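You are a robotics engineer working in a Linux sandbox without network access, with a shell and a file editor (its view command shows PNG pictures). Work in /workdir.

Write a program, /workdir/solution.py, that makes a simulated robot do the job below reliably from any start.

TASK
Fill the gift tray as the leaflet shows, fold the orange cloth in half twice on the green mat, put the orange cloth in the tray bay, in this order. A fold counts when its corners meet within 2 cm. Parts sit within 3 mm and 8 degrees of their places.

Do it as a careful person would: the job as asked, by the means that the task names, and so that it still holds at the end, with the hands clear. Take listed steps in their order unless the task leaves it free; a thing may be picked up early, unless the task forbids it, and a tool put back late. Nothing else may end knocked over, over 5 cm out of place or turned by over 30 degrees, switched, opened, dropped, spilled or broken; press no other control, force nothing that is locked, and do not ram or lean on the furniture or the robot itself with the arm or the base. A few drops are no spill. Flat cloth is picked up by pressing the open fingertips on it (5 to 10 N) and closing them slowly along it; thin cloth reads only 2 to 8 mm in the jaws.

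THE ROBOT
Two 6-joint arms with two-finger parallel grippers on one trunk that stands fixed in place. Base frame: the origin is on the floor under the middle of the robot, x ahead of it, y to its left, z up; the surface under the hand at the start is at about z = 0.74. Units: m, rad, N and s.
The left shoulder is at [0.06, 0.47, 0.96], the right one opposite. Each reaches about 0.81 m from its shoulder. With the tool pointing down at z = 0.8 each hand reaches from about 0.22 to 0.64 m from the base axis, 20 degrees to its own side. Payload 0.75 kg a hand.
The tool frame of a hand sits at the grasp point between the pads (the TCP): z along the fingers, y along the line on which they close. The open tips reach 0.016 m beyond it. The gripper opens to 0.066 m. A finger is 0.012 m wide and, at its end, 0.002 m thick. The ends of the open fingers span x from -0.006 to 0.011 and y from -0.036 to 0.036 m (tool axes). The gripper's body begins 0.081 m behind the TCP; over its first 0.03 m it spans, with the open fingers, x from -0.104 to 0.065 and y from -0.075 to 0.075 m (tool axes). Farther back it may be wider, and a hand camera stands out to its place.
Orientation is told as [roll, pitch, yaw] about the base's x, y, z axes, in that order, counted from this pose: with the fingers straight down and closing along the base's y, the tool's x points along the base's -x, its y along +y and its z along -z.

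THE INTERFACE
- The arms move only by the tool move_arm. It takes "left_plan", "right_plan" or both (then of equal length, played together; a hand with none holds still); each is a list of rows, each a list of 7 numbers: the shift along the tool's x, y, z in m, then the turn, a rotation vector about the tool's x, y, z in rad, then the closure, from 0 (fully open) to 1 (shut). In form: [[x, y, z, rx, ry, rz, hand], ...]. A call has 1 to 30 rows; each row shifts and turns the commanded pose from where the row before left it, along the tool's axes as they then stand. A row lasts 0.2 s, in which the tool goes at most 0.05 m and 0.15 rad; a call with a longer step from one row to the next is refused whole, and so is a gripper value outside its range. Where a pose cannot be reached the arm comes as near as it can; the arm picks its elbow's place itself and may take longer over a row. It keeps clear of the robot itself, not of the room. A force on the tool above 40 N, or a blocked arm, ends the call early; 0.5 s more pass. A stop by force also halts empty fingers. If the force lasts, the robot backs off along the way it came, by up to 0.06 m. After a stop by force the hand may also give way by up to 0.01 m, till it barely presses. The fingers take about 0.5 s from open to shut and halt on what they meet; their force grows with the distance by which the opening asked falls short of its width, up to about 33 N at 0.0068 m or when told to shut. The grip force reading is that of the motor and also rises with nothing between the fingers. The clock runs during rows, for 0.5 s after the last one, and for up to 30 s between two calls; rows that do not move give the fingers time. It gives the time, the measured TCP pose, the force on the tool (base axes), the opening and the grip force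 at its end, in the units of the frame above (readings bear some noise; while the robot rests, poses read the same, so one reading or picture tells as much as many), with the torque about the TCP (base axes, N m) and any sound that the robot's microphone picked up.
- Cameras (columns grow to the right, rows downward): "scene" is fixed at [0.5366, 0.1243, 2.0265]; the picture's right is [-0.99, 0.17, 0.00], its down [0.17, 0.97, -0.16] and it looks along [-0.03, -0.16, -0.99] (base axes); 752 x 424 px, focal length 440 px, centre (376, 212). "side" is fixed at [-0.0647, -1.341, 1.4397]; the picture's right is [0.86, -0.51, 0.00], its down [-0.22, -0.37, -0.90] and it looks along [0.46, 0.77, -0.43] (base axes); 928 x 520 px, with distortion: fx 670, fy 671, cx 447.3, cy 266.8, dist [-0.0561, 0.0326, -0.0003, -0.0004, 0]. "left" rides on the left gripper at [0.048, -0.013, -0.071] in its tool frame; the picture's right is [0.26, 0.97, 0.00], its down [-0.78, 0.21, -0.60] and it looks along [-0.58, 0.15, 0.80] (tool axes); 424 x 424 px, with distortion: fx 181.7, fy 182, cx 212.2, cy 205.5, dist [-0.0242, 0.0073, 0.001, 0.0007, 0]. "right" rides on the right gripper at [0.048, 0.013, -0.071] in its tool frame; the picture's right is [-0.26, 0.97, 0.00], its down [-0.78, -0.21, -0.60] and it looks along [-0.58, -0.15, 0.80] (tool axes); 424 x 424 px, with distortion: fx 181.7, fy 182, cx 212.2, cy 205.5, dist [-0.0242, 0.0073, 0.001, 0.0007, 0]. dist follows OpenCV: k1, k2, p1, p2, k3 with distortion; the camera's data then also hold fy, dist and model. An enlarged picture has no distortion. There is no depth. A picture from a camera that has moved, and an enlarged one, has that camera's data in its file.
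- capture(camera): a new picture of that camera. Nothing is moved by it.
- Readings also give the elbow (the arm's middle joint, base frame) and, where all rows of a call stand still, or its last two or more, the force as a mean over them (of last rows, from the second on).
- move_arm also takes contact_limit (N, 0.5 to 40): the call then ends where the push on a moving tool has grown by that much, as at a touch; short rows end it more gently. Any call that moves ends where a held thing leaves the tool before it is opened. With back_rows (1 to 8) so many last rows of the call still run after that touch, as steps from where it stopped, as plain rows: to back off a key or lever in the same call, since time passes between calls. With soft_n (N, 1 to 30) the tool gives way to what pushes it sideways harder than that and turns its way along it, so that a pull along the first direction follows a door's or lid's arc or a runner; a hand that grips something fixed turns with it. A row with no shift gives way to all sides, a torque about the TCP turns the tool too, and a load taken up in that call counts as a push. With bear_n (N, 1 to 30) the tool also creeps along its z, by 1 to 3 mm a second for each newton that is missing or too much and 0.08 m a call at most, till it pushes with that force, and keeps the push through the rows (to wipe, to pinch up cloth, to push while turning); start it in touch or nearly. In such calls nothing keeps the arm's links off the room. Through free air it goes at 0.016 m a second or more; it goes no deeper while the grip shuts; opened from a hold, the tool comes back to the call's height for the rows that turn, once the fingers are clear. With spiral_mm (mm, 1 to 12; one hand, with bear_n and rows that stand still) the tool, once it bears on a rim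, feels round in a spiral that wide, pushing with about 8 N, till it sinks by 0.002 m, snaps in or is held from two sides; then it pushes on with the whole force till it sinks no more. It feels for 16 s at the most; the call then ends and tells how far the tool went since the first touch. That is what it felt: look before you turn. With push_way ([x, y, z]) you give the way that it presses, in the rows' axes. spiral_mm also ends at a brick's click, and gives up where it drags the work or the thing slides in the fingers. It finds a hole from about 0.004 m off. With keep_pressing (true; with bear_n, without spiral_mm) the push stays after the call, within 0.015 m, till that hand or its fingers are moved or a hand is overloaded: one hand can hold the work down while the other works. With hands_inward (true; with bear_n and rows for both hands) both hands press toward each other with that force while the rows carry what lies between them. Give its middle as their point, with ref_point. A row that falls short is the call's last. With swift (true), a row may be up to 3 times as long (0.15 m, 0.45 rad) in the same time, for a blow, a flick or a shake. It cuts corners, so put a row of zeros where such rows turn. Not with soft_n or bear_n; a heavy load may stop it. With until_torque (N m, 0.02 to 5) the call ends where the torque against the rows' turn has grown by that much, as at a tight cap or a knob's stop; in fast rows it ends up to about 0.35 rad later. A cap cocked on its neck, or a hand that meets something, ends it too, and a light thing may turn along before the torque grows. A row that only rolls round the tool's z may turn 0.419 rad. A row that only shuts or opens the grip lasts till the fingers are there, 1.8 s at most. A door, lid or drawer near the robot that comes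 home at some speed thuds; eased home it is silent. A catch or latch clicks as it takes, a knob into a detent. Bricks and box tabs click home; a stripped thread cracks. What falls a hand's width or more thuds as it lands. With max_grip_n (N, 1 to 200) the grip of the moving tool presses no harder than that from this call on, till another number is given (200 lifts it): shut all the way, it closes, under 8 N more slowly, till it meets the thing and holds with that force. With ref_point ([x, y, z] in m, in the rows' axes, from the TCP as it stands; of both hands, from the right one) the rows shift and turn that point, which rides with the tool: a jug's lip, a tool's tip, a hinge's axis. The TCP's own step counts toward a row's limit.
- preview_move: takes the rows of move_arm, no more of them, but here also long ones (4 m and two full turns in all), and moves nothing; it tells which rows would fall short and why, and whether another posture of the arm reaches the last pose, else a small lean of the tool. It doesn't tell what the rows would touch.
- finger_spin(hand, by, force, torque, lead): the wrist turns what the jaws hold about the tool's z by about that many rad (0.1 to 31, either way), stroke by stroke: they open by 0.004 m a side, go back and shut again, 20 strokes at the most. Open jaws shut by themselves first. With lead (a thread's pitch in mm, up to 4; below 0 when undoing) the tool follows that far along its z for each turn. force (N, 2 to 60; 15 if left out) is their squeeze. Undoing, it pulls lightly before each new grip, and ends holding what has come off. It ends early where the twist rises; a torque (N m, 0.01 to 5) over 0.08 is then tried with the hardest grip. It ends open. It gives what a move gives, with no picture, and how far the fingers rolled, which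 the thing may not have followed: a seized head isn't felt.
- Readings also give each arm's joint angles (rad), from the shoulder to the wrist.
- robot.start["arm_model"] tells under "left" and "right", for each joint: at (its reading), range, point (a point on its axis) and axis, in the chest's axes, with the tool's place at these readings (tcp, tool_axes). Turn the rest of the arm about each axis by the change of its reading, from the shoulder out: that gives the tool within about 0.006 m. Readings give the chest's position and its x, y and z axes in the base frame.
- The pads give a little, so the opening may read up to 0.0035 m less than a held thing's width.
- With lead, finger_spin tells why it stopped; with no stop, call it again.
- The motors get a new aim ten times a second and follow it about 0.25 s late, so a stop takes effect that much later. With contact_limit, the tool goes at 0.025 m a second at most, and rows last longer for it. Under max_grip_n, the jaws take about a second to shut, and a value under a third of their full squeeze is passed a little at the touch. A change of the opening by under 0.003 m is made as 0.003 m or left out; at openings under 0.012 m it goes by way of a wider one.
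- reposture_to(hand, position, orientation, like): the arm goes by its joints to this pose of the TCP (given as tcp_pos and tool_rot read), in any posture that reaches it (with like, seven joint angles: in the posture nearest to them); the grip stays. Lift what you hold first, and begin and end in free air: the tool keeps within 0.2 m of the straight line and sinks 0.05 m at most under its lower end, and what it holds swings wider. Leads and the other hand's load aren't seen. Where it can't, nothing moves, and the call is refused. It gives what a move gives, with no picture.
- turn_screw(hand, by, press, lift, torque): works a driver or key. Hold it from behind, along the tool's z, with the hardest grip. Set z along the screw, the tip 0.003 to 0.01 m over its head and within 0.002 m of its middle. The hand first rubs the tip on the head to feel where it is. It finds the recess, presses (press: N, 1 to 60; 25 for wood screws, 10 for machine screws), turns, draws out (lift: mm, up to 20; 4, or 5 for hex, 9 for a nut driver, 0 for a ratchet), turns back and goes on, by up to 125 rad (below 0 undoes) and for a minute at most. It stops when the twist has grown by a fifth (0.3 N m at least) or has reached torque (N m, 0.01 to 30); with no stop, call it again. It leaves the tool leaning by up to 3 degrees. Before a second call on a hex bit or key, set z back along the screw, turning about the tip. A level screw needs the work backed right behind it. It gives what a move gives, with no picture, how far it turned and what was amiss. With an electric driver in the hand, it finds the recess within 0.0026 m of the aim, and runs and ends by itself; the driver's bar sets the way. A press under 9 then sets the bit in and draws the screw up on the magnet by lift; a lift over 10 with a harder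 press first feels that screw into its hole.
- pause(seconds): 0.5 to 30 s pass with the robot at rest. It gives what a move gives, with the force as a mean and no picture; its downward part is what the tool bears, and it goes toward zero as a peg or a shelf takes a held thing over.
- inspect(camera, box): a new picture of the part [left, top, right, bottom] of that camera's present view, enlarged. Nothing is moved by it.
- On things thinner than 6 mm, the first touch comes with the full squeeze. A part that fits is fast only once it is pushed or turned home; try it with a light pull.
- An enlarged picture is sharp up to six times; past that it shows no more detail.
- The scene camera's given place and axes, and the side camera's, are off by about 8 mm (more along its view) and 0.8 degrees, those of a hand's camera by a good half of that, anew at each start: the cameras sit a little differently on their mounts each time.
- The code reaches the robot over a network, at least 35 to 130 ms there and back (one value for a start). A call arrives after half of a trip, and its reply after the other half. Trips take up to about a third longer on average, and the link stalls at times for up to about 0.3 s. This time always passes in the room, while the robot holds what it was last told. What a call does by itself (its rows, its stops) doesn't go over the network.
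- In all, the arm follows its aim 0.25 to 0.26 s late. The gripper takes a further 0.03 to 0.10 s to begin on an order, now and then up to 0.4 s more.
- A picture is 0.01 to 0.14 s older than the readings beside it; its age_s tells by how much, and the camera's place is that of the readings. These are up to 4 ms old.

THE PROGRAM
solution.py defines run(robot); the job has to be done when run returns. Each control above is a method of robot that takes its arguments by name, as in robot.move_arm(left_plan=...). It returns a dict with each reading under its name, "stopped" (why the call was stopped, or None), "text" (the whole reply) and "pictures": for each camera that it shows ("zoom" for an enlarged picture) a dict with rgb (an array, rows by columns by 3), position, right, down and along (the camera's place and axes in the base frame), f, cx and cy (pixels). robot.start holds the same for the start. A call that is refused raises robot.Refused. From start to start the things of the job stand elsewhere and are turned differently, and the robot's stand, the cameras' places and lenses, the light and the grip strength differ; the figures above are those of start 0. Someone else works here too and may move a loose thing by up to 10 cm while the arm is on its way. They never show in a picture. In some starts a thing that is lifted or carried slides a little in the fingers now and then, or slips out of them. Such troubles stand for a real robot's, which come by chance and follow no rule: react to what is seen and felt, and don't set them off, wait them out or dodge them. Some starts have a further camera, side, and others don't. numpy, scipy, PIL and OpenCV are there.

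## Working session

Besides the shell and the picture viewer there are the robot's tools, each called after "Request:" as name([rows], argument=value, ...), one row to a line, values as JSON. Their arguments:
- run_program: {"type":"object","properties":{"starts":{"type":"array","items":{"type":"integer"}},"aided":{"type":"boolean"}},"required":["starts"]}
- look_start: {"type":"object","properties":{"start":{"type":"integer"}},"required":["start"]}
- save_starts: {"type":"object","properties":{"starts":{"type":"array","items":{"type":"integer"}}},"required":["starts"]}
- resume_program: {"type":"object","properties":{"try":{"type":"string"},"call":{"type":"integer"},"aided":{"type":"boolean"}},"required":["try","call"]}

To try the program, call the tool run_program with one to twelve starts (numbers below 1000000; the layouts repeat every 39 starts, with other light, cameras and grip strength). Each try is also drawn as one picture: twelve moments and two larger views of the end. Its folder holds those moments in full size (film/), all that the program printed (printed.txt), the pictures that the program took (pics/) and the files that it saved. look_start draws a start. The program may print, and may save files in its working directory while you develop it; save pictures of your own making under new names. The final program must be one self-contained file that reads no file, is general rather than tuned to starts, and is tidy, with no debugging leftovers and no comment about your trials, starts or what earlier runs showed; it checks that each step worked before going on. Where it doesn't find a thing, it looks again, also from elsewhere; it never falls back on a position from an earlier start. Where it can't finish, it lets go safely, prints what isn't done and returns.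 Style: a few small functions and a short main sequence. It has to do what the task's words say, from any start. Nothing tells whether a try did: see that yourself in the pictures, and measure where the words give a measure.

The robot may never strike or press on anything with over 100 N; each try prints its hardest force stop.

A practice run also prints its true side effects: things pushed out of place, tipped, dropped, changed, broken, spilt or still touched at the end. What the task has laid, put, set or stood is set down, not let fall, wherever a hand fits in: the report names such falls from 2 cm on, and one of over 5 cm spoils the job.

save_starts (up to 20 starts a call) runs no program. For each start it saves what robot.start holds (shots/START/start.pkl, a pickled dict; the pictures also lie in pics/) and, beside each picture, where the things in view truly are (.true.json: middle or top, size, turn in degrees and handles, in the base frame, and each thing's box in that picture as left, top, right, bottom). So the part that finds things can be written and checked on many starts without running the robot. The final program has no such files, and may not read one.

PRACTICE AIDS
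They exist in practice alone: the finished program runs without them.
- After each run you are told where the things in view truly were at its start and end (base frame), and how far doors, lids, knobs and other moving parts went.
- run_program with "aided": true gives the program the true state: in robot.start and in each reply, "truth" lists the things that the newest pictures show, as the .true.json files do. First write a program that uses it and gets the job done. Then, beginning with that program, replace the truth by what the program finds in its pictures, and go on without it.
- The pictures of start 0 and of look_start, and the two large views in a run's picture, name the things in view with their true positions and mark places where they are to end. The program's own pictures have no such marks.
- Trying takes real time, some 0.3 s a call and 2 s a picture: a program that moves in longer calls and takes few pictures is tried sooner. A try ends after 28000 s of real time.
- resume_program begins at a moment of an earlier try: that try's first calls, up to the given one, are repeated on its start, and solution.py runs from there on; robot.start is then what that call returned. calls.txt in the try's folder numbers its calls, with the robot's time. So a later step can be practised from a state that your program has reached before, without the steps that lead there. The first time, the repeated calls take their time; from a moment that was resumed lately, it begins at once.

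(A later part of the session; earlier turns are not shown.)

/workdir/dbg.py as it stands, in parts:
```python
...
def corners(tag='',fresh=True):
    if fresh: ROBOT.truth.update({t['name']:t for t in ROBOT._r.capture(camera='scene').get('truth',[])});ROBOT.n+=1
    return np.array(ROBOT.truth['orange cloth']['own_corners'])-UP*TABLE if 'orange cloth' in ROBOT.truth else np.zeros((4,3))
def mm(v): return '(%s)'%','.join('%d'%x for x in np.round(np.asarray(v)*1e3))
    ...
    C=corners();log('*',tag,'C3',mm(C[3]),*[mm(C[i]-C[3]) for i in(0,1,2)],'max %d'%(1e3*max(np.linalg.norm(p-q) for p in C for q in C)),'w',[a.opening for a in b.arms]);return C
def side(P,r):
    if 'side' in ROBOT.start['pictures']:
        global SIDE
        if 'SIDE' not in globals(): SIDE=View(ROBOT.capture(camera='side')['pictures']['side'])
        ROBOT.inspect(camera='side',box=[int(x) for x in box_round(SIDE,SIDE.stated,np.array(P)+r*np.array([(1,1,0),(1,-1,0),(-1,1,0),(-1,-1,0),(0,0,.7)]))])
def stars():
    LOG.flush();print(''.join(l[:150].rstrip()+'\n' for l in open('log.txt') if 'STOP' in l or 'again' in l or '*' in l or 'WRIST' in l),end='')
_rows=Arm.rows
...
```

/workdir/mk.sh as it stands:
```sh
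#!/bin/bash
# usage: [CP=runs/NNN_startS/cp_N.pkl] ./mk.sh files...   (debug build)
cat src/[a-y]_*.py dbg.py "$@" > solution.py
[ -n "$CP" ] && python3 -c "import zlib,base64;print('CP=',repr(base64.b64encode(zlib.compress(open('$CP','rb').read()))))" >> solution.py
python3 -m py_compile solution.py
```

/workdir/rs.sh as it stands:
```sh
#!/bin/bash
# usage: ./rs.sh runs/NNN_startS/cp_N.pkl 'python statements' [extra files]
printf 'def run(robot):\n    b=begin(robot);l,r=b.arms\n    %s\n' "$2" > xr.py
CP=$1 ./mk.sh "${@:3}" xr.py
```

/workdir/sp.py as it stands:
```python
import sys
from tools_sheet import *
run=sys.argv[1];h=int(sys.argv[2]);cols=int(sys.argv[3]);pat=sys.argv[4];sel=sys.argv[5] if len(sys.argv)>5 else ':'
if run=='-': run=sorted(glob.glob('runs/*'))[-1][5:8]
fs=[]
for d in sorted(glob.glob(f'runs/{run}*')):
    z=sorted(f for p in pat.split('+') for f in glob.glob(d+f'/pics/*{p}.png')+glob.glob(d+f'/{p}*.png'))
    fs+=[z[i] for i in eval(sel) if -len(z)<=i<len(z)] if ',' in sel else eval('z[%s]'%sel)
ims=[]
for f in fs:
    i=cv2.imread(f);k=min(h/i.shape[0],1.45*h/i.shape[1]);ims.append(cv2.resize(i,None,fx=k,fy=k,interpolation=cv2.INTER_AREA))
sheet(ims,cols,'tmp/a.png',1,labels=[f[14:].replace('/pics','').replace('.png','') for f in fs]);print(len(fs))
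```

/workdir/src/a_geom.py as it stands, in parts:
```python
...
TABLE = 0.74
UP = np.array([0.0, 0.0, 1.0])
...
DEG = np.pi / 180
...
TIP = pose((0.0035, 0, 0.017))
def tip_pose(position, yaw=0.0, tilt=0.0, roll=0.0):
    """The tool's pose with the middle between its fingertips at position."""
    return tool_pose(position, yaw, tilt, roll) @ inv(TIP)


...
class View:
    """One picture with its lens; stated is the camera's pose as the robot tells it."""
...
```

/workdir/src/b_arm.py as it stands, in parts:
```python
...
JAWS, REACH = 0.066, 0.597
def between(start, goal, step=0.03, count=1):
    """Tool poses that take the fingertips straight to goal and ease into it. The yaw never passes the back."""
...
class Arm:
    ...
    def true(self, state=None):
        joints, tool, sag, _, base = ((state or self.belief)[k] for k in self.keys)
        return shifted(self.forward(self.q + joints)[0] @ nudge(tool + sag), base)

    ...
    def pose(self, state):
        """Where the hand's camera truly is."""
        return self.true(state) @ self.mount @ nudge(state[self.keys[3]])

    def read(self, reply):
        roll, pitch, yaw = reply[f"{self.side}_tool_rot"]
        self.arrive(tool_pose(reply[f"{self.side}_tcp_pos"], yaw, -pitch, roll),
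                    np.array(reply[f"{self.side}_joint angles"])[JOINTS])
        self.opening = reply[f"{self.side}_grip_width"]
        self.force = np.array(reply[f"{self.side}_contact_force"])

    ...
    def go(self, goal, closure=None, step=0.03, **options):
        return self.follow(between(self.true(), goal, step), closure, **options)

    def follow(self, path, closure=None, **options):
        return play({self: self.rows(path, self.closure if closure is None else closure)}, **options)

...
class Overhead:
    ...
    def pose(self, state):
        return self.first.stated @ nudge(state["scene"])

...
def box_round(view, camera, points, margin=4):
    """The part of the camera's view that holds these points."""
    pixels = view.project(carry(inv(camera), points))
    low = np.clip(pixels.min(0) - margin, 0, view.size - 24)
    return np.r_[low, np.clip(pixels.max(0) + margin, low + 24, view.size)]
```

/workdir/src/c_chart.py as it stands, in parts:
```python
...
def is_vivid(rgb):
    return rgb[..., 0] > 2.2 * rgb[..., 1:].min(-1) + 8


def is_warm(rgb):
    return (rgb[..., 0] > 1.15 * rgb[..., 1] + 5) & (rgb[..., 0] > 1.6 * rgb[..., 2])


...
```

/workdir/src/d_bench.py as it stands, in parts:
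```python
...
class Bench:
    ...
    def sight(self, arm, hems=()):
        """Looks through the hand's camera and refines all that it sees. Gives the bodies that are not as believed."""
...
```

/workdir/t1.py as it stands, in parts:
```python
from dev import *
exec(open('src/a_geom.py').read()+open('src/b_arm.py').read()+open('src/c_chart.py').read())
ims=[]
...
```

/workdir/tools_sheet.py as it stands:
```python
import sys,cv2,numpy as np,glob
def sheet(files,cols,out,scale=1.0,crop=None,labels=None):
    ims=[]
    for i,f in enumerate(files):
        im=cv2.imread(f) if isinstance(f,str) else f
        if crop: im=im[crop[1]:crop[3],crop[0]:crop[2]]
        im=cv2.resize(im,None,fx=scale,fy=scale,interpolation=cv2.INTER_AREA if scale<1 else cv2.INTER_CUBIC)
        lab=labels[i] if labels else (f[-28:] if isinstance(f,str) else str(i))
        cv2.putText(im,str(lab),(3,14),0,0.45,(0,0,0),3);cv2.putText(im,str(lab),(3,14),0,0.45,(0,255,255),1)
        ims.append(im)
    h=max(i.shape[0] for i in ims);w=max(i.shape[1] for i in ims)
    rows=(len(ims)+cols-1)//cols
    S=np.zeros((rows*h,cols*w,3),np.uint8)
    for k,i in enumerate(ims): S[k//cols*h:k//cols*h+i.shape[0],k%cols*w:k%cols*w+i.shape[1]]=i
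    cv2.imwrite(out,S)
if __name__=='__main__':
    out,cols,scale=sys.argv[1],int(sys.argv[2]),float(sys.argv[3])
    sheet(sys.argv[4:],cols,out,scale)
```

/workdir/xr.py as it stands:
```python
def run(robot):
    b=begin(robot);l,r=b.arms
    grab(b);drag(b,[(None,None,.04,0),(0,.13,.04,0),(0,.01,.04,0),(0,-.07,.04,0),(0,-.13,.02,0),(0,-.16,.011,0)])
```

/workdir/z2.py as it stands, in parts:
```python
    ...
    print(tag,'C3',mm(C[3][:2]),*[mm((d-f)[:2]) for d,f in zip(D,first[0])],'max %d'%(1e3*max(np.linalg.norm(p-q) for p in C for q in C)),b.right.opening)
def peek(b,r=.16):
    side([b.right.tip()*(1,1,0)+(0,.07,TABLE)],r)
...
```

View /workdir/tmp/a.png

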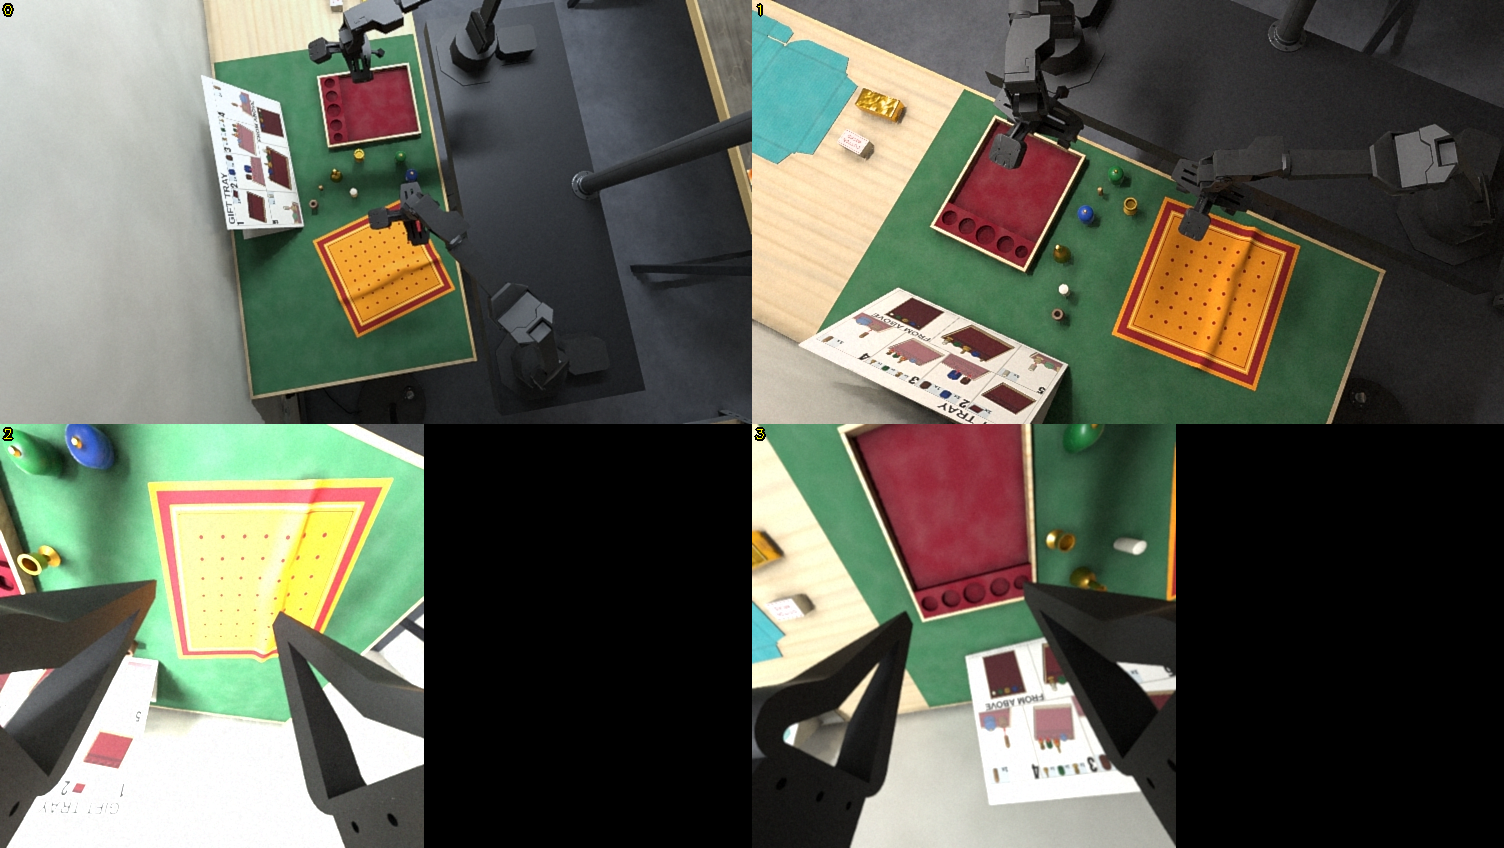

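```bash
cd /workdir; python3 - <<'EOF'
p='src/c_chart.py';s=open(p).read()
s=s.replace("return (rgb[..., 0] > 1.15 * rgb[..., 1] + 5) & (rgb[..., 0] > 1.6 * rgb[..., 2])","return (rgb[..., 0] > 0.97 * rgb[..., 1]) & (rgb[..., 0] > 1.25 * rgb[..., 2] + 28)").replace("2.2 * rgb[..., 1:]","2 * rgb[..., 1:]")
open(p,'w').write(s)
EOF
./rs.sh runs/081_start27/cp_378.pkl 'grab(b);drag(b,[(None,None,.04,0),(0,.13,.04,0),(0,.01,.04,0),(0,-.07,.04,0),(0,-.13,.02,0),(0,-.16,.011,0)])' z2.py
```

```text
(no output)
```

Request:
resume_program(try="081_start27", call=378, aided=true)

```text
start 27: the program ran to its end; ended at 516 s after 24 calls; force stops 0; side effects: none; picture: runs/085_start27/film.png
truly, at the start (base frame, m): incense stand middle [0.525, -0.314, 0.757], turned -153.0 degrees; blue powder jar middle [0.499, -0.257, 0.765], turned -121.0 degrees; brass bell middle [0.665, -0.249, 0.779], turned 115.0 degrees; green powder jar middle [0.668, -0.36, 0.765], turned 100.0 degrees; brass candlestick middle [0.395, -0.237, 0.763], turned -125.0 degrees; white candle middle [0.453, -0.316, 0.765], turned 129.0 degrees; stubby incense stick middle [0.568, -0.272, 0.758], turned 13.0 degrees; orange cloth middle [0.486, 0.018, 0.742], its own corners [[0.305, 0.17, 0.74], [0.327, -0.158, 0.74], [0.667, -0.136, 0.74], [0.644, 0.193, 0.74]], 100% lying open; green mat top [0.597, -0.18, 0.74], turned -90.0 degrees; tray bay top [0.415, -0.485, 0.745], turned -90.0 degrees; red-lined gift tray middle [0.446, -0.485, 0.752], turned -90.0 degrees
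truly, at the end (base frame, m): incense stand middle [0.562, -0.393, 0.769], turned -145.0 degrees; blue powder jar middle [0.563, -0.433, 0.777], turned -123.0 degrees; brass bell middle [0.561, -0.485, 0.791], turned 25.0 degrees; green powder jar middle [0.562, -0.533, 0.777], turned 145.0 degrees; brass candlestick middle [0.562, -0.58, 0.775], turned -122.0 degrees; white candle middle [0.562, -0.58, 0.807], turned 129.0 degrees; stubby incense stick middle [0.561, -0.394, 0.792], turned 13.0 degrees; orange cloth middle [0.412, -0.476, 0.752], its own corners [[0.338, -0.416, 0.745], [0.332, -0.423, 0.745], [0.338, -0.407, 0.745], [0.355, -0.408, 0.745]], 18% lying open; green mat top [0.597, -0.18, 0.74], turned -90.0 degrees; tray bay top [0.415, -0.486, 0.745], turned -90.0 degrees; floor fan vanes middle [0.497, 0.684, 0.99], turned to 0.0 degrees (shut 0.0, open 180.0); red-lined gift tray middle [0.446, -0.486, 0.752], turned -90.0 degrees; gold parcel middle [0.387, -0.875, 0.757], turned -85.0 degrees; wick packet middle [0.497, -0.875, 0.755], turned -93.0 degrees
truly, parts that move: floor fan vanes turns from 0 (shut) to 180 (open) degrees: 0 at the start, 0 to 0 on the way, 0 at the end
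start C3 (315,52) (0,0) (0,0) (0,0) max 10 0.0199
shut C3 (313,42) (-1,2) (-1,1) (-3,2) max 11 0.0019
y None h 0.04 C3 (312,37) (-2,-1) (-4,0) (-6,-1) max 8 0.0019
y 0.13 h 0.04 C3 (339,-139) (-9,-4) (-10,-6) (-8,3) max 18 0.0019
y 0.01 h 0.04 C3 (344,-253) (-12,-6) (-11,-7) (-7,3) max 19 0.0019
y -0.07 h 0.04 C3 (348,-336) (-15,-5) (-14,-6) (-7,4) max 22 0.0019
y -0.13 h 0.02 C3 (350,-379) (-14,-9) (-14,-10) (-10,-3) max 17 0.0019
y -0.16 h 0.011 C3 (357,-405) (-17,-12) (-18,-15) (-12,-7) max 22 0.0019
END C3 (355,-408) (-22,-12) (-24,-16) (-22,-8) max 27 0.024
```

```bash
cd /workdir; python3 sp.py - 330 4 zoom -8:
```

```text
3
```

View /workdir/tmp/a.png

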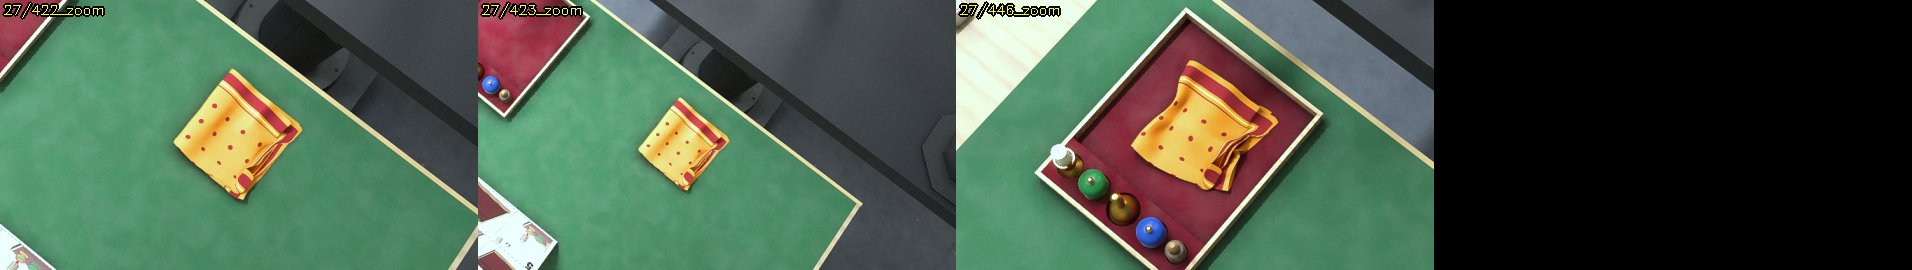

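```bash
cd /workdir; python3 - <<'EOF'
p='dbg.py';s=open(p).read()
old=s[s.index('def side('):s.index('def stars(')]
s=s.replace(old,'''def side(P,r):
    global SIDE
    if 'SIDE' not in globals():
        try: SIDE=View(ROBOT.capture(camera='side')['pictures']['side'])
        except Exception: SIDE=None
    if SIDE: ROBOT.inspect(camera='side',box=[int(x) for x in box_round(SIDE,SIDE.stated,np.array(P)+r*np.array([(1,1,0),(1,-1,0),(-1,1,0),(-1,-1,0),(0,0,.7)]))])
''');open(p,'w').write(s)
EOF
sed -i 's/def peek(b,r=.16)/def peek(b,r=.1)/' z2.py
./rs.sh runs/081_start27/cp_378.pkl 'grab(b,.75);drag(b,[(None,None,.015,0),(.0,.17,.015,0),(.0,.13,.035,0),(0,.01,.035,0),(0.02,-.07,.035,0),(0.04,-.13,.02,0),(0.05,-.17,.011,0)])' z2.py
```

```text
(no output)
```

Request:
resume_program(try="081_start27", call=378, aided=true)

```text
start 27: the program ran to its end; ended at 517 s after 35 calls; force stops 0; side effects: none; picture: runs/086_start27/film.png
truly, at the start (base frame, m): incense stand middle [0.525, -0.314, 0.757], turned -153.0 degrees; blue powder jar middle [0.499, -0.257, 0.765], turned -121.0 degrees; brass bell middle [0.665, -0.249, 0.779], turned 115.0 degrees; green powder jar middle [0.668, -0.36, 0.765], turned 100.0 degrees; brass candlestick middle [0.395, -0.237, 0.763], turned -125.0 degrees; white candle middle [0.453, -0.316, 0.765], turned 129.0 degrees; stubby incense stick middle [0.568, -0.272, 0.758], turned 13.0 degrees; orange cloth middle [0.486, 0.018, 0.742], its own corners [[0.305, 0.17, 0.74], [0.327, -0.158, 0.74], [0.667, -0.136, 0.74], [0.644, 0.193, 0.74]], 100% lying open; green mat top [0.597, -0.18, 0.74], turned -90.0 degrees; tray bay top [0.415, -0.485, 0.745], turned -90.0 degrees; red-lined gift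 tray middle [0.446, -0.485, 0.752], turned -90.0 degrees
truly, at the end (base frame, m): incense stand middle [0.562, -0.393, 0.769], turned -145.0 degrees; blue powder jar middle [0.563, -0.433, 0.777], turned -123.0 degrees; brass bell middle [0.561, -0.485, 0.791], turned 25.0 degrees; green powder jar middle [0.562, -0.533, 0.777], turned 145.0 degrees; brass candlestick middle [0.562, -0.58, 0.775], turned -122.0 degrees; white candle middle [0.562, -0.58, 0.807], turned 129.0 degrees; stubby incense stick middle [0.561, -0.394, 0.792], turned 13.0 degrees; orange cloth middle [0.434, -0.487, 0.75], its own corners [[0.361, -0.422, 0.746], [0.362, -0.419, 0.746], [0.364, -0.413, 0.746], [0.37, -0.407, 0.745]], 19% lying open; green mat top [0.597, -0.18, 0.74], turned -90.0 degrees; tray bay top [0.415, -0.486, 0.745], turned -90.0 degrees; floor fan vanes middle [0.497, 0.684, 0.99], turned to 0.0 degrees (shut 0.0, open 180.0); red-lined gift tray middle [0.446, -0.486, 0.752], turned -90.0 degrees; gold parcel middle [0.387, -0.875, 0.757], turned -85.0 degrees; wick packet middle [0.497, -0.875, 0.755], turned -93.0 degrees
truly, parts that move: floor fan vanes turns from 0 (shut) to 180 (open) degrees: 0 at the start, 0 to 0 on the way, 0 at the end; teal box lid flap turns from 90 (shut) to 0 (open) degrees: 0 at the start, 0 to 0 on the way, 0 at the end
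start C3 (315,52) (0,0) (0,0) (0,0) max 10 0.0199
shut C3 (316,44) (-1,0) (-2,1) (-2,2) max 11 0.0022
y None h 0.015 C3 (316,44) (-1,-2) (0,-1) (-1,-1) max 8 0.0022
y 0.17 h 0.015 C3 (321,-67) (-10,-16) (-9,-13) (-10,-15) max 14 0.0022
y 0.13 h 0.035 C3 (322,-112) (-12,-18) (-10,-13) (-11,-15) max 15 0.0022
y 0.01 h 0.035 C3 (321,-231) (-12,-17) (-8,-12) (-9,-15) max 14 0.0022
y -0.07 h 0.035 C3 (342,-309) (-14,-17) (-11,-13) (-11,-16) max 16 0.0022
y -0.13 h 0.02 C3 (358,-371) (-14,-19) (-9,-13) (-11,-16) max 17 0.0022
y -0.17 h 0.011 C3 (370,-407) (-14,-19) (-9,-13) (-10,-15) max 17 0.0022
END C3 (370,-407) (-14,-19) (-9,-13) (-11,-15) max 17 0.0242
```

```bash
cd /workdir; python3 sp.py - 300 4 zoom -8:
```

```text
8
```

View /workdir/tmp/a.png

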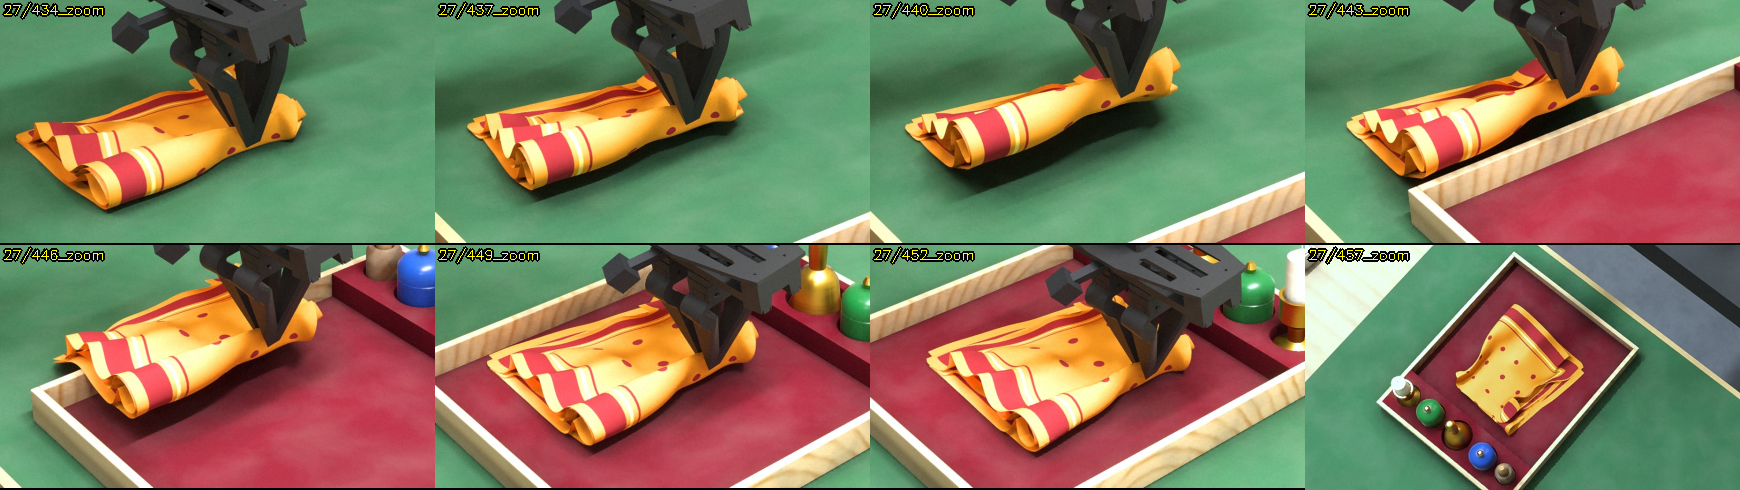

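```bash
cd /workdir; ./rs.sh runs/081_start27/cp_378.pkl 'grab(b,.25);drag(b,[(None,None,.015,0),(-.045,.17,.015,0),(-.045,.13,.035,0),(-.045,.01,.035,0),(-.045,-.07,.035,0),(-.045,-.13,.02,0),(-.045,-.17,.011,0)])' z2.py
```

```text
(no output)
```

Request:
resume_program(try="081_start27", call=378, aided=true)

```text
start 27: the program ran to its end; ended at 517 s after 35 calls; force stops 0; side effects: none; picture: runs/087_start27/film.png
truly, at the start (base frame, m): incense stand middle [0.525, -0.314, 0.757], turned -153.0 degrees; blue powder jar middle [0.499, -0.257, 0.765], turned -121.0 degrees; brass bell middle [0.665, -0.249, 0.779], turned 115.0 degrees; green powder jar middle [0.668, -0.36, 0.765], turned 100.0 degrees; brass candlestick middle [0.395, -0.237, 0.763], turned -125.0 degrees; white candle middle [0.453, -0.316, 0.765], turned 129.0 degrees; stubby incense stick middle [0.568, -0.272, 0.758], turned 13.0 degrees; orange cloth middle [0.486, 0.018, 0.742], its own corners [[0.305, 0.17, 0.74], [0.327, -0.158, 0.74], [0.667, -0.136, 0.74], [0.644, 0.193, 0.74]], 100% lying open; green mat top [0.597, -0.18, 0.74], turned -90.0 degrees; tray bay top [0.415, -0.485, 0.745], turned -90.0 degrees; red-lined gift tray middle [0.446, -0.485, 0.752], turned -90.0 degrees
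truly, at the end (base frame, m): incense stand middle [0.562, -0.393, 0.769], turned -145.0 degrees; blue powder jar middle [0.563, -0.433, 0.777], turned -123.0 degrees; brass bell middle [0.561, -0.484, 0.791], turned 25.0 degrees; green powder jar middle [0.562, -0.533, 0.777], turned 145.0 degrees; brass candlestick middle [0.561, -0.58, 0.775], turned -122.0 degrees; white candle middle [0.561, -0.579, 0.807], turned 129.0 degrees; stubby incense stick middle [0.561, -0.394, 0.792], turned 13.0 degrees; orange cloth middle [0.384, -0.476, 0.754], its own corners [[0.302, -0.444, 0.745], [0.3, -0.457, 0.745], [0.299, -0.442, 0.748], [0.33, -0.43, 0.745]], 17% lying open; green mat top [0.597, -0.18, 0.74], turned -90.0 degrees; tray bay top [0.415, -0.486, 0.745], turned -90.0 degrees; floor fan vanes middle [0.497, 0.684, 0.99], turned to 0.0 degrees (shut 0.0, open 180.0); red-lined gift tray middle [0.446, -0.486, 0.752], turned -90.0 degrees; gold parcel middle [0.387, -0.875, 0.757], turned -85.0 degrees; wick packet middle [0.497, -0.875, 0.755], turned -93.0 degrees
truly, parts that move: floor fan vanes turns from 0 (shut) to 180 (open) degrees: 0 at the start, 0 to 0 on the way, 0 at the end
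start C3 (315,52) (0,0) (0,0) (0,0) max 10 0.0199
shut C3 (311,45) (-2,-1) (-2,1) (-3,2) max 11 0.0019
y None h 0.015 C3 (304,36) (-4,-3) (-5,-1) (-7,0) max 9 0.0019
y 0.17 h 0.015 C3 (317,-97) (-16,-9) (-15,-14) (-25,-21) max 23 0.0019
y 0.13 h 0.035 C3 (316,-146) (-16,-9) (-15,-18) (-26,-21) max 24 0.0019
y 0.01 h 0.035 C3 (317,-265) (-18,-12) (-15,-17) (-27,-21) max 25 0.0019
y -0.07 h 0.035 C3 (323,-335) (-20,-10) (-18,-17) (-37,-28) max 39 0.0019
y -0.13 h 0.02 C3 (327,-394) (-22,-12) (-19,-17) (-33,-21) max 31 0.0019
y -0.17 h 0.011 C3 (338,-428) (-28,-15) (-27,-23) (-44,-32) max 45 0.0019
END C3 (330,-430) (-32,-18) (-31,-27) (-36,-21) max 39 0.0238
```

```bash
cd /workdir; python3 sp.py - 300 4 zoom -8:
```

```text
8
```

View /workdir/tmp/a.png

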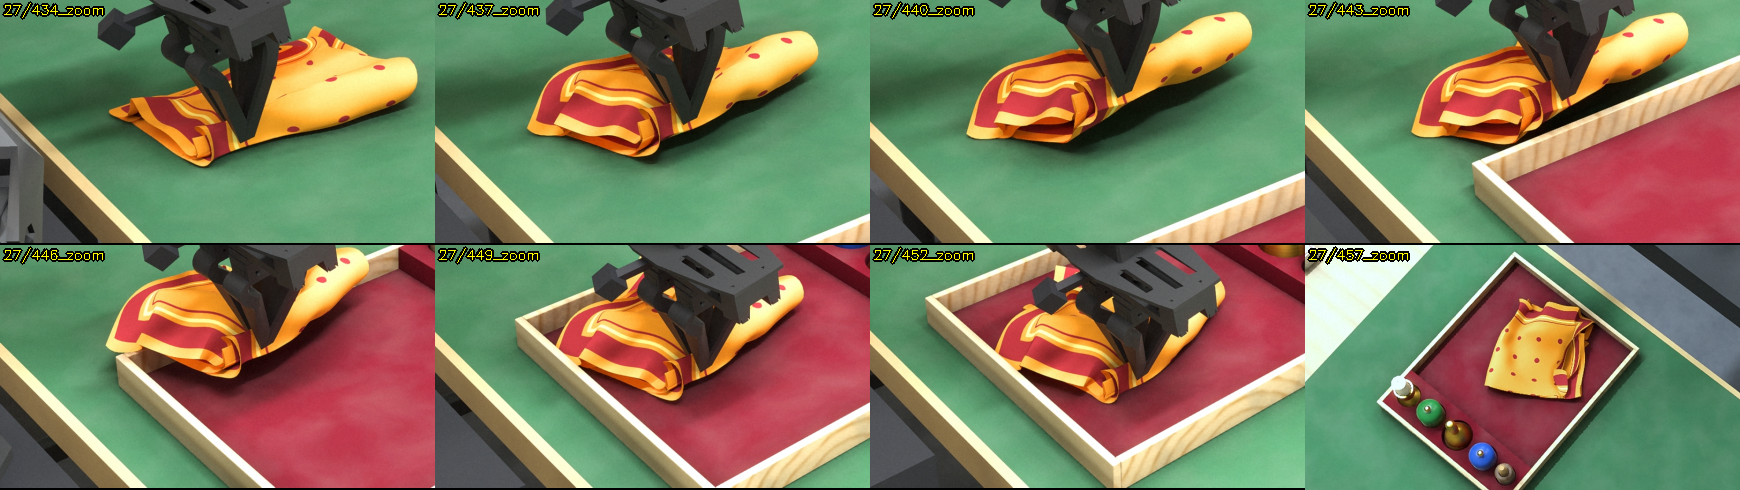

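```bash
cd /workdir; ./rs.sh runs/081_start27/cp_378.pkl 'grab(b,.85);drag(b,[(None,None,.035,0),(.04,.17,.035,0),(.04,.01,.035,0),(0.04,-.07,.035,0),(0.04,-.13,.02,0),(0.04,-.19,.011,0),(0.045,-.18,.011,0),(0.05,-.17,.011,0),(0.055,-.16,.011,0)])' z2.py
```

```text
(no output)
```

Request:
resume_program(try="081_start27", call=378, aided=true)

```text
start 27: the program ran to its end; ended at 524 s after 41 calls; force stops 0; side effects: none; picture: runs/088_start27/film.png
truly, at the start (base frame, m): incense stand middle [0.525, -0.314, 0.757], turned -153.0 degrees; blue powder jar middle [0.499, -0.257, 0.765], turned -121.0 degrees; brass bell middle [0.665, -0.249, 0.779], turned 115.0 degrees; green powder jar middle [0.668, -0.36, 0.765], turned 100.0 degrees; brass candlestick middle [0.395, -0.237, 0.763], turned -125.0 degrees; white candle middle [0.453, -0.316, 0.765], turned 129.0 degrees; stubby incense stick middle [0.568, -0.272, 0.758], turned 13.0 degrees; orange cloth middle [0.486, 0.018, 0.742], its own corners [[0.305, 0.17, 0.74], [0.327, -0.158, 0.74], [0.667, -0.136, 0.74], [0.644, 0.193, 0.74]], 100% lying open; green mat top [0.597, -0.18, 0.74], turned -90.0 degrees; tray bay top [0.415, -0.485, 0.745], turned -90.0 degrees; red-lined gift tray middle [0.446, -0.485, 0.752], turned -90.0 degrees
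truly, at the end (base frame, m): incense stand middle [0.562, -0.393, 0.769], turned -145.0 degrees; blue powder jar middle [0.563, -0.433, 0.777], turned -123.0 degrees; brass bell middle [0.561, -0.485, 0.791], turned 25.0 degrees; green powder jar middle [0.562, -0.533, 0.777], turned 145.0 degrees; brass candlestick middle [0.562, -0.58, 0.775], turned -122.0 degrees; white candle middle [0.562, -0.58, 0.807], turned 129.0 degrees; stubby incense stick middle [0.561, -0.394, 0.792], turned 13.0 degrees; orange cloth middle [0.425, -0.483, 0.751], its own corners [[0.365, -0.412, 0.746], [0.359, -0.409, 0.746], [0.368, -0.393, 0.745], [0.372, -0.407, 0.745]], 17% lying open; green mat top [0.597, -0.18, 0.74], turned -90.0 degrees; tray bay top [0.415, -0.486, 0.745], turned -90.0 degrees; floor fan vanes middle [0.497, 0.684, 0.99], turned to 0.0 degrees (shut 0.0, open 180.0); red-lined gift tray middle [0.446, -0.486, 0.752], turned -90.0 degrees; gold parcel middle [0.387, -0.875, 0.757], turned -85.0 degrees; wick packet middle [0.497, -0.875, 0.755], turned -93.0 degrees
truly, parts that move: floor fan vanes turns from 0 (shut) to 180 (open) degrees: 0 at the start, 0 to 0 on the way, 0 at the end; teal box lid flap turns from 90 (shut) to 0 (open) degrees: 0 at the start, 0 to 0 on the way, 0 at the end
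start C3 (315,52) (0,0) (0,0) (0,0) max 10 0.0199
shut C3 (316,46) (0,1) (0,1) (1,3) max 13 0.0022
y None h 0.035 C3 (318,45) (0,-1) (1,0) (3,1) max 12 0.0022
y 0.17 h 0.035 C3 (344,-77) (-2,-5) (-2,-2) (-2,-4) max 7 0.0022
y 0.01 h 0.035 C3 (353,-231) (-3,-8) (-4,-4) (3,0) max 16 0.0022
y -0.07 h 0.035 C3 (367,-300) (-3,-10) (-3,-7) (7,-7) max 16 0.0022
y -0.13 h 0.02 C3 (367,-365) (-6,-8) (-8,-4) (-2,-7) max 13 0.0022
y -0.19 h 0.011 C3 (385,-403) (-7,-15) (-7,-13) (3,-16) max 14 0.0022
y -0.18 h 0.011 C3 (382,-406) (-9,-15) (-11,-12) (-2,-14) max 14 0.0022
y -0.17 h 0.011 C3 (379,-407) (-11,-14) (-14,-11) (-9,-10) max 16 0.0022
y -0.16 h 0.011 C3 (377,-407) (-12,-12) (-15,-9) (-11,-6) max 16 0.0022
END C3 (372,-407) (-12,-9) (-14,-3) (-9,5) max 19 0.0245
```

```bash
cd /workdir; python3 sp.py - 260 5 zoom -10:
```

```text
10
```

View /workdir/tmp/a.png

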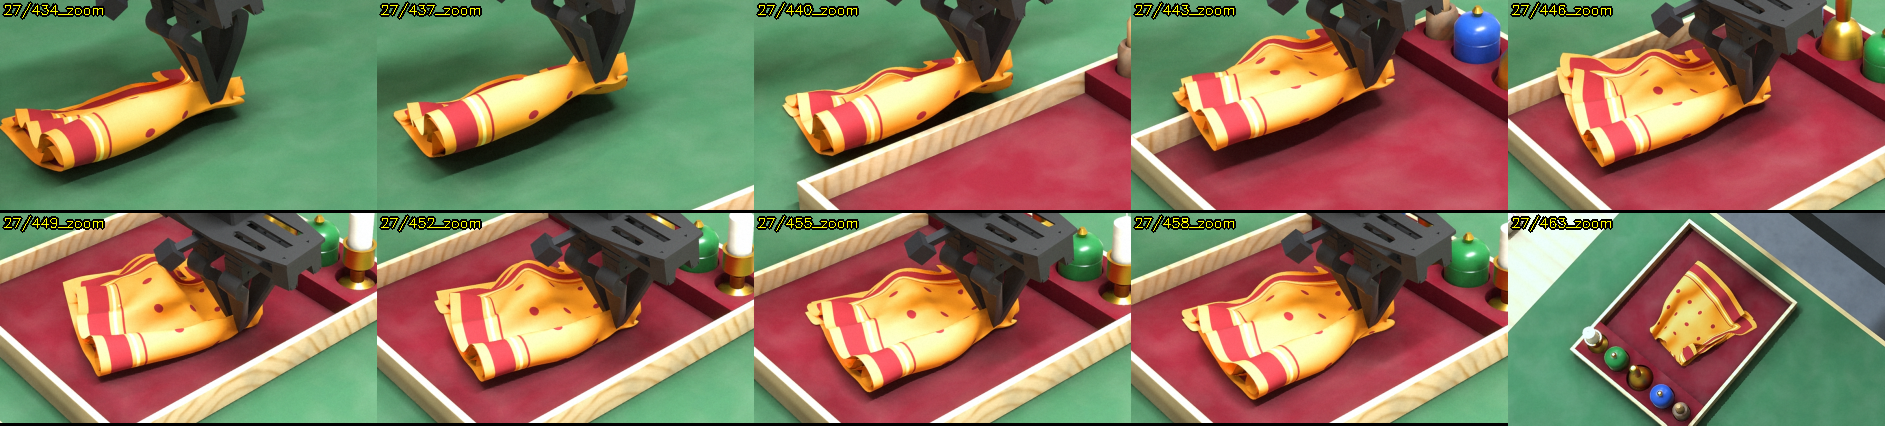

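```bash
cd /workdir; grep -h "checkpoint sail\|ear\|\* laid" runs/081_start{26,27}/log.txt | cut -c1-150; cat > z3.py <<'EOF'
def ear(b,tag,r=.05,low=False):
    a=b.right;C=corners()+UP*TABLE;t=(a.true()@TIP@pose((0,-a.opening/2 if low else 0,0)))[:3,3];print(tag,'tip',mm(t-UP*TABLE),'C1',mm(C[1]-t),'C2',mm(C[2]-t),a.opening,a.force);side([C[1]-UP*.01],r)
def scoop2(b,corner):
    arm=b.right
    def low_finger(x,y,z=0.0,opening=JAWS): return tip_pose(corner+(x,y,z+0.003),roll=52*DEG)@pose((0,opening/2,0))
    print('pred',mm(corner))
    arm.go(low_finger(0.042,-0.065,0.06),0,step=0.04);b.sight(arm)
    arm.go(low_finger(0.042,-0.045,0.03),step=0.015);arm.go(low_finger(0.042,-0.03),step=0.005);ear(b,'before',low=True)
    arm.follow(between(arm.true(),low_finger(0.042,0.017),0.008));ear(b,'under',low=True)
    arm.go(low_finger(0.024,0.017),step=0.008);ear(b,'across',low=True)
    for shares in (np.linspace(.1,.7,7),np.r_[.8,.9,1,1,1]):
        arm.follow([low_finger(0.024,0.017+0.005*t,0.01*t,JAWS*(1-t)) for t in shares],shares);ear(b,'shut',low=True)
_tog=together
def spy(b):
    global together
    def together(*a,**k): _tog(*a,**k);ear(b,'flip')
EOF
./rs.sh runs/081_start26/cp_212.pkl 'scoop2(b,b.sh.points(b.belief)[2]);spy(b);turn_over(b,b.depth-.016);four(b,"FOLD2");stars()' z3.py; ls runs/081_start26/cp*
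```

```text
204 * laid right (312,-32,0) (-7,5,0) left (298,302,1) (-4,0,1) w [0.0204, 0.0204]
212 checkpoint sail 0.131
226 * seen (-4,1) Y (311,60) ear (-5,6,23)
229 * seen (-4,3) Y (311,62) ear (-7,6,24)
347 * laid right (317,-28,1) (-4,8,1) left (302,307,1) (4,4,1) w [0.0202, 0.0204]
355 checkpoint sail 0.134
369 * seen (-7,-2) Y (310,51) ear (-21,1,5)
372 * seen (-7,-2) Y (310,52) ear (-22,0,5)
runs/081_start26/cp_121.pkl
runs/081_start26/cp_148.pkl
runs/081_start26/cp_177.pkl
runs/081_start26/cp_199.pkl
runs/081_start26/cp_204.pkl
runs/081_start26/cp_212.pkl
runs/081_start26/cp_221.pkl
runs/081_start26/cp_230.pkl
runs/081_start26/cp_235.pkl
runs/081_start26/cp_241.pkl
runs/081_start26/cp_28.pkl
runs/081_start26/cp_53.pkl
runs/081_start26/cp_7.pkl
runs/081_start26/cp_80.pkl
runs/081_start26/cp_99.pkl
```

Request:
resume_program(try="081_start26", call=212, aided=true)

```text
start 26: the program ran to its end; ended at 363 s after 44 calls; force stops 0; side effects: none; picture: runs/089_start26/film.png
truly, at the start (base frame, m): incense stand middle [0.64, -0.279, 0.757], turned 61.0 degrees; blue powder jar middle [0.573, -0.253, 0.765], turned -34.0 degrees; brass bell middle [0.311, -0.193, 0.779], turned 134.0 degrees; green powder jar middle [0.404, -0.229, 0.765], turned 25.0 degrees; brass candlestick middle [0.429, -0.147, 0.763], turned -25.0 degrees; white candle middle [0.499, -0.204, 0.765], turned -28.0 degrees; stubby incense stick middle [0.668, -0.196, 0.758], turned -98.0 degrees; orange cloth middle [0.529, 0.063, 0.742], its own corners [[0.359, 0.227, 0.74], [0.359, -0.102, 0.74], [0.699, -0.103, 0.74], [0.699, 0.227, 0.74]], 100% lying open; green mat top [0.597, -0.13, 0.74], turned -90.0 degrees; tray bay top [0.415, -0.435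, 0.745], turned -90.0 degrees; red-lined gift tray middle [0.446, -0.435, 0.752], turned -90.0 degrees
truly, at the end (base frame, m): incense stand middle [0.562, -0.342, 0.769], turned -11.0 degrees; blue powder jar middle [0.561, -0.381, 0.777], turned -34.0 degrees; brass bell middle [0.563, -0.432, 0.791], turned 134.0 degrees; green powder jar middle [0.562, -0.48, 0.777], turned 25.0 degrees; brass candlestick middle [0.563, -0.528, 0.775], turned -25.0 degrees; white candle middle [0.563, -0.528, 0.807], turned -30.0 degrees; stubby incense stick middle [0.561, -0.342, 0.792], turned 171.0 degrees; orange cloth middle [0.404, -0.007, 0.747], its own corners [[0.317, 0.056, 0.741], [0.339, 0.068, 0.741], [0.337, 0.072, 0.74], [0.321, 0.05, 0.74]], 21% lying open; green mat top [0.597, -0.13, 0.74], turned -90.0 degrees; tray bay top [0.415, -0.435, 0.745], turned -90.0 degrees; gold parcel middle [0.387, -0.825, 0.757], turned -85.0 degrees; floor fan vanes middle [0.497, 0.734, 0.99], turned to 0.0 degrees (shut 0.0, open 180.0); red-lined gift tray middle [0.446, -0.435, 0.752], turned -90.0 degrees; wick packet middle [0.497, -0.825, 0.755], turned -93.0 degrees
truly, parts that move: floor fan vanes turns from 0 (shut) to 180 (open) degrees: 0 at the start, 0 to 0 on the way, 0 at the end; teal box lid flap turns from 90 (shut) to 0 (open) degrees: 0 at the start, 0 to 0 on the way, 0 at the end
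pred (311,-32,740)
before tip (355,-62,2) C1 (-28,24,8) C2 (-26,19,11) 0.0658 [-4.8 -5.4  6.9]
under tip (352,-14,2) C1 (-25,-24,8) C2 (-23,-29,11) 0.0661 [-4.9 -5.6  4. ]
across tip (344,-19,2) C1 (-17,-19,9) C2 (-16,-24,13) 0.0658 [ 8.1  4.1 -5.2]
shut tip (326,-6,10) C1 (-5,-26,16) C2 (-3,-31,19) 0.0202 [0.6 1.3 2. ]
shut tip (335,-12,13) C1 (-7,-24,19) C2 (-4,-30,19) 0.0017 [0.7 1.1 3.4]
flip tip (308,-137,156) C1 (-5,-3,22) C2 (-8,-4,31) 0.0014 [ 4.5  7.3 -2.8]
flip tip (337,-12,39) C1 (-6,6,20) C2 (-6,6,26) 0.0014 [ -1.6 -11.4   2.3]
flip tip (341,16,29) C1 (-7,4,21) C2 (-6,4,26) 0.0014 [-0.9 -8.9  3. ]
flip tip (340,31,22) C1 (-7,3,22) C2 (-7,3,27) 0.0014 [ -2.9 -12.6   3. ]
flip tip (333,33,66) C1 (6,35,-65) C2 (4,38,-66) 0.0199 [ 2.1  6.1 -5. ]
flip tip (231,-619,242) C1 (108,687,-241) C2 (106,691,-242) 0.0199 [-2.9  3.5 -3. ]
240 * seen (-3,2) Y (316,55) ear (-6,5,23)
245 * seen (-4,3) Y (316,56) ear (-7,4,23)
256 * FOLD2 C3 (321,50,0) (-4,6,1) (18,18,1) (16,22,0) max 27 w [0.0199, 0.0199]
```

```bash
cd /workdir; python3 sp.py - 260 5 zoom -10:
```

```text
10
```

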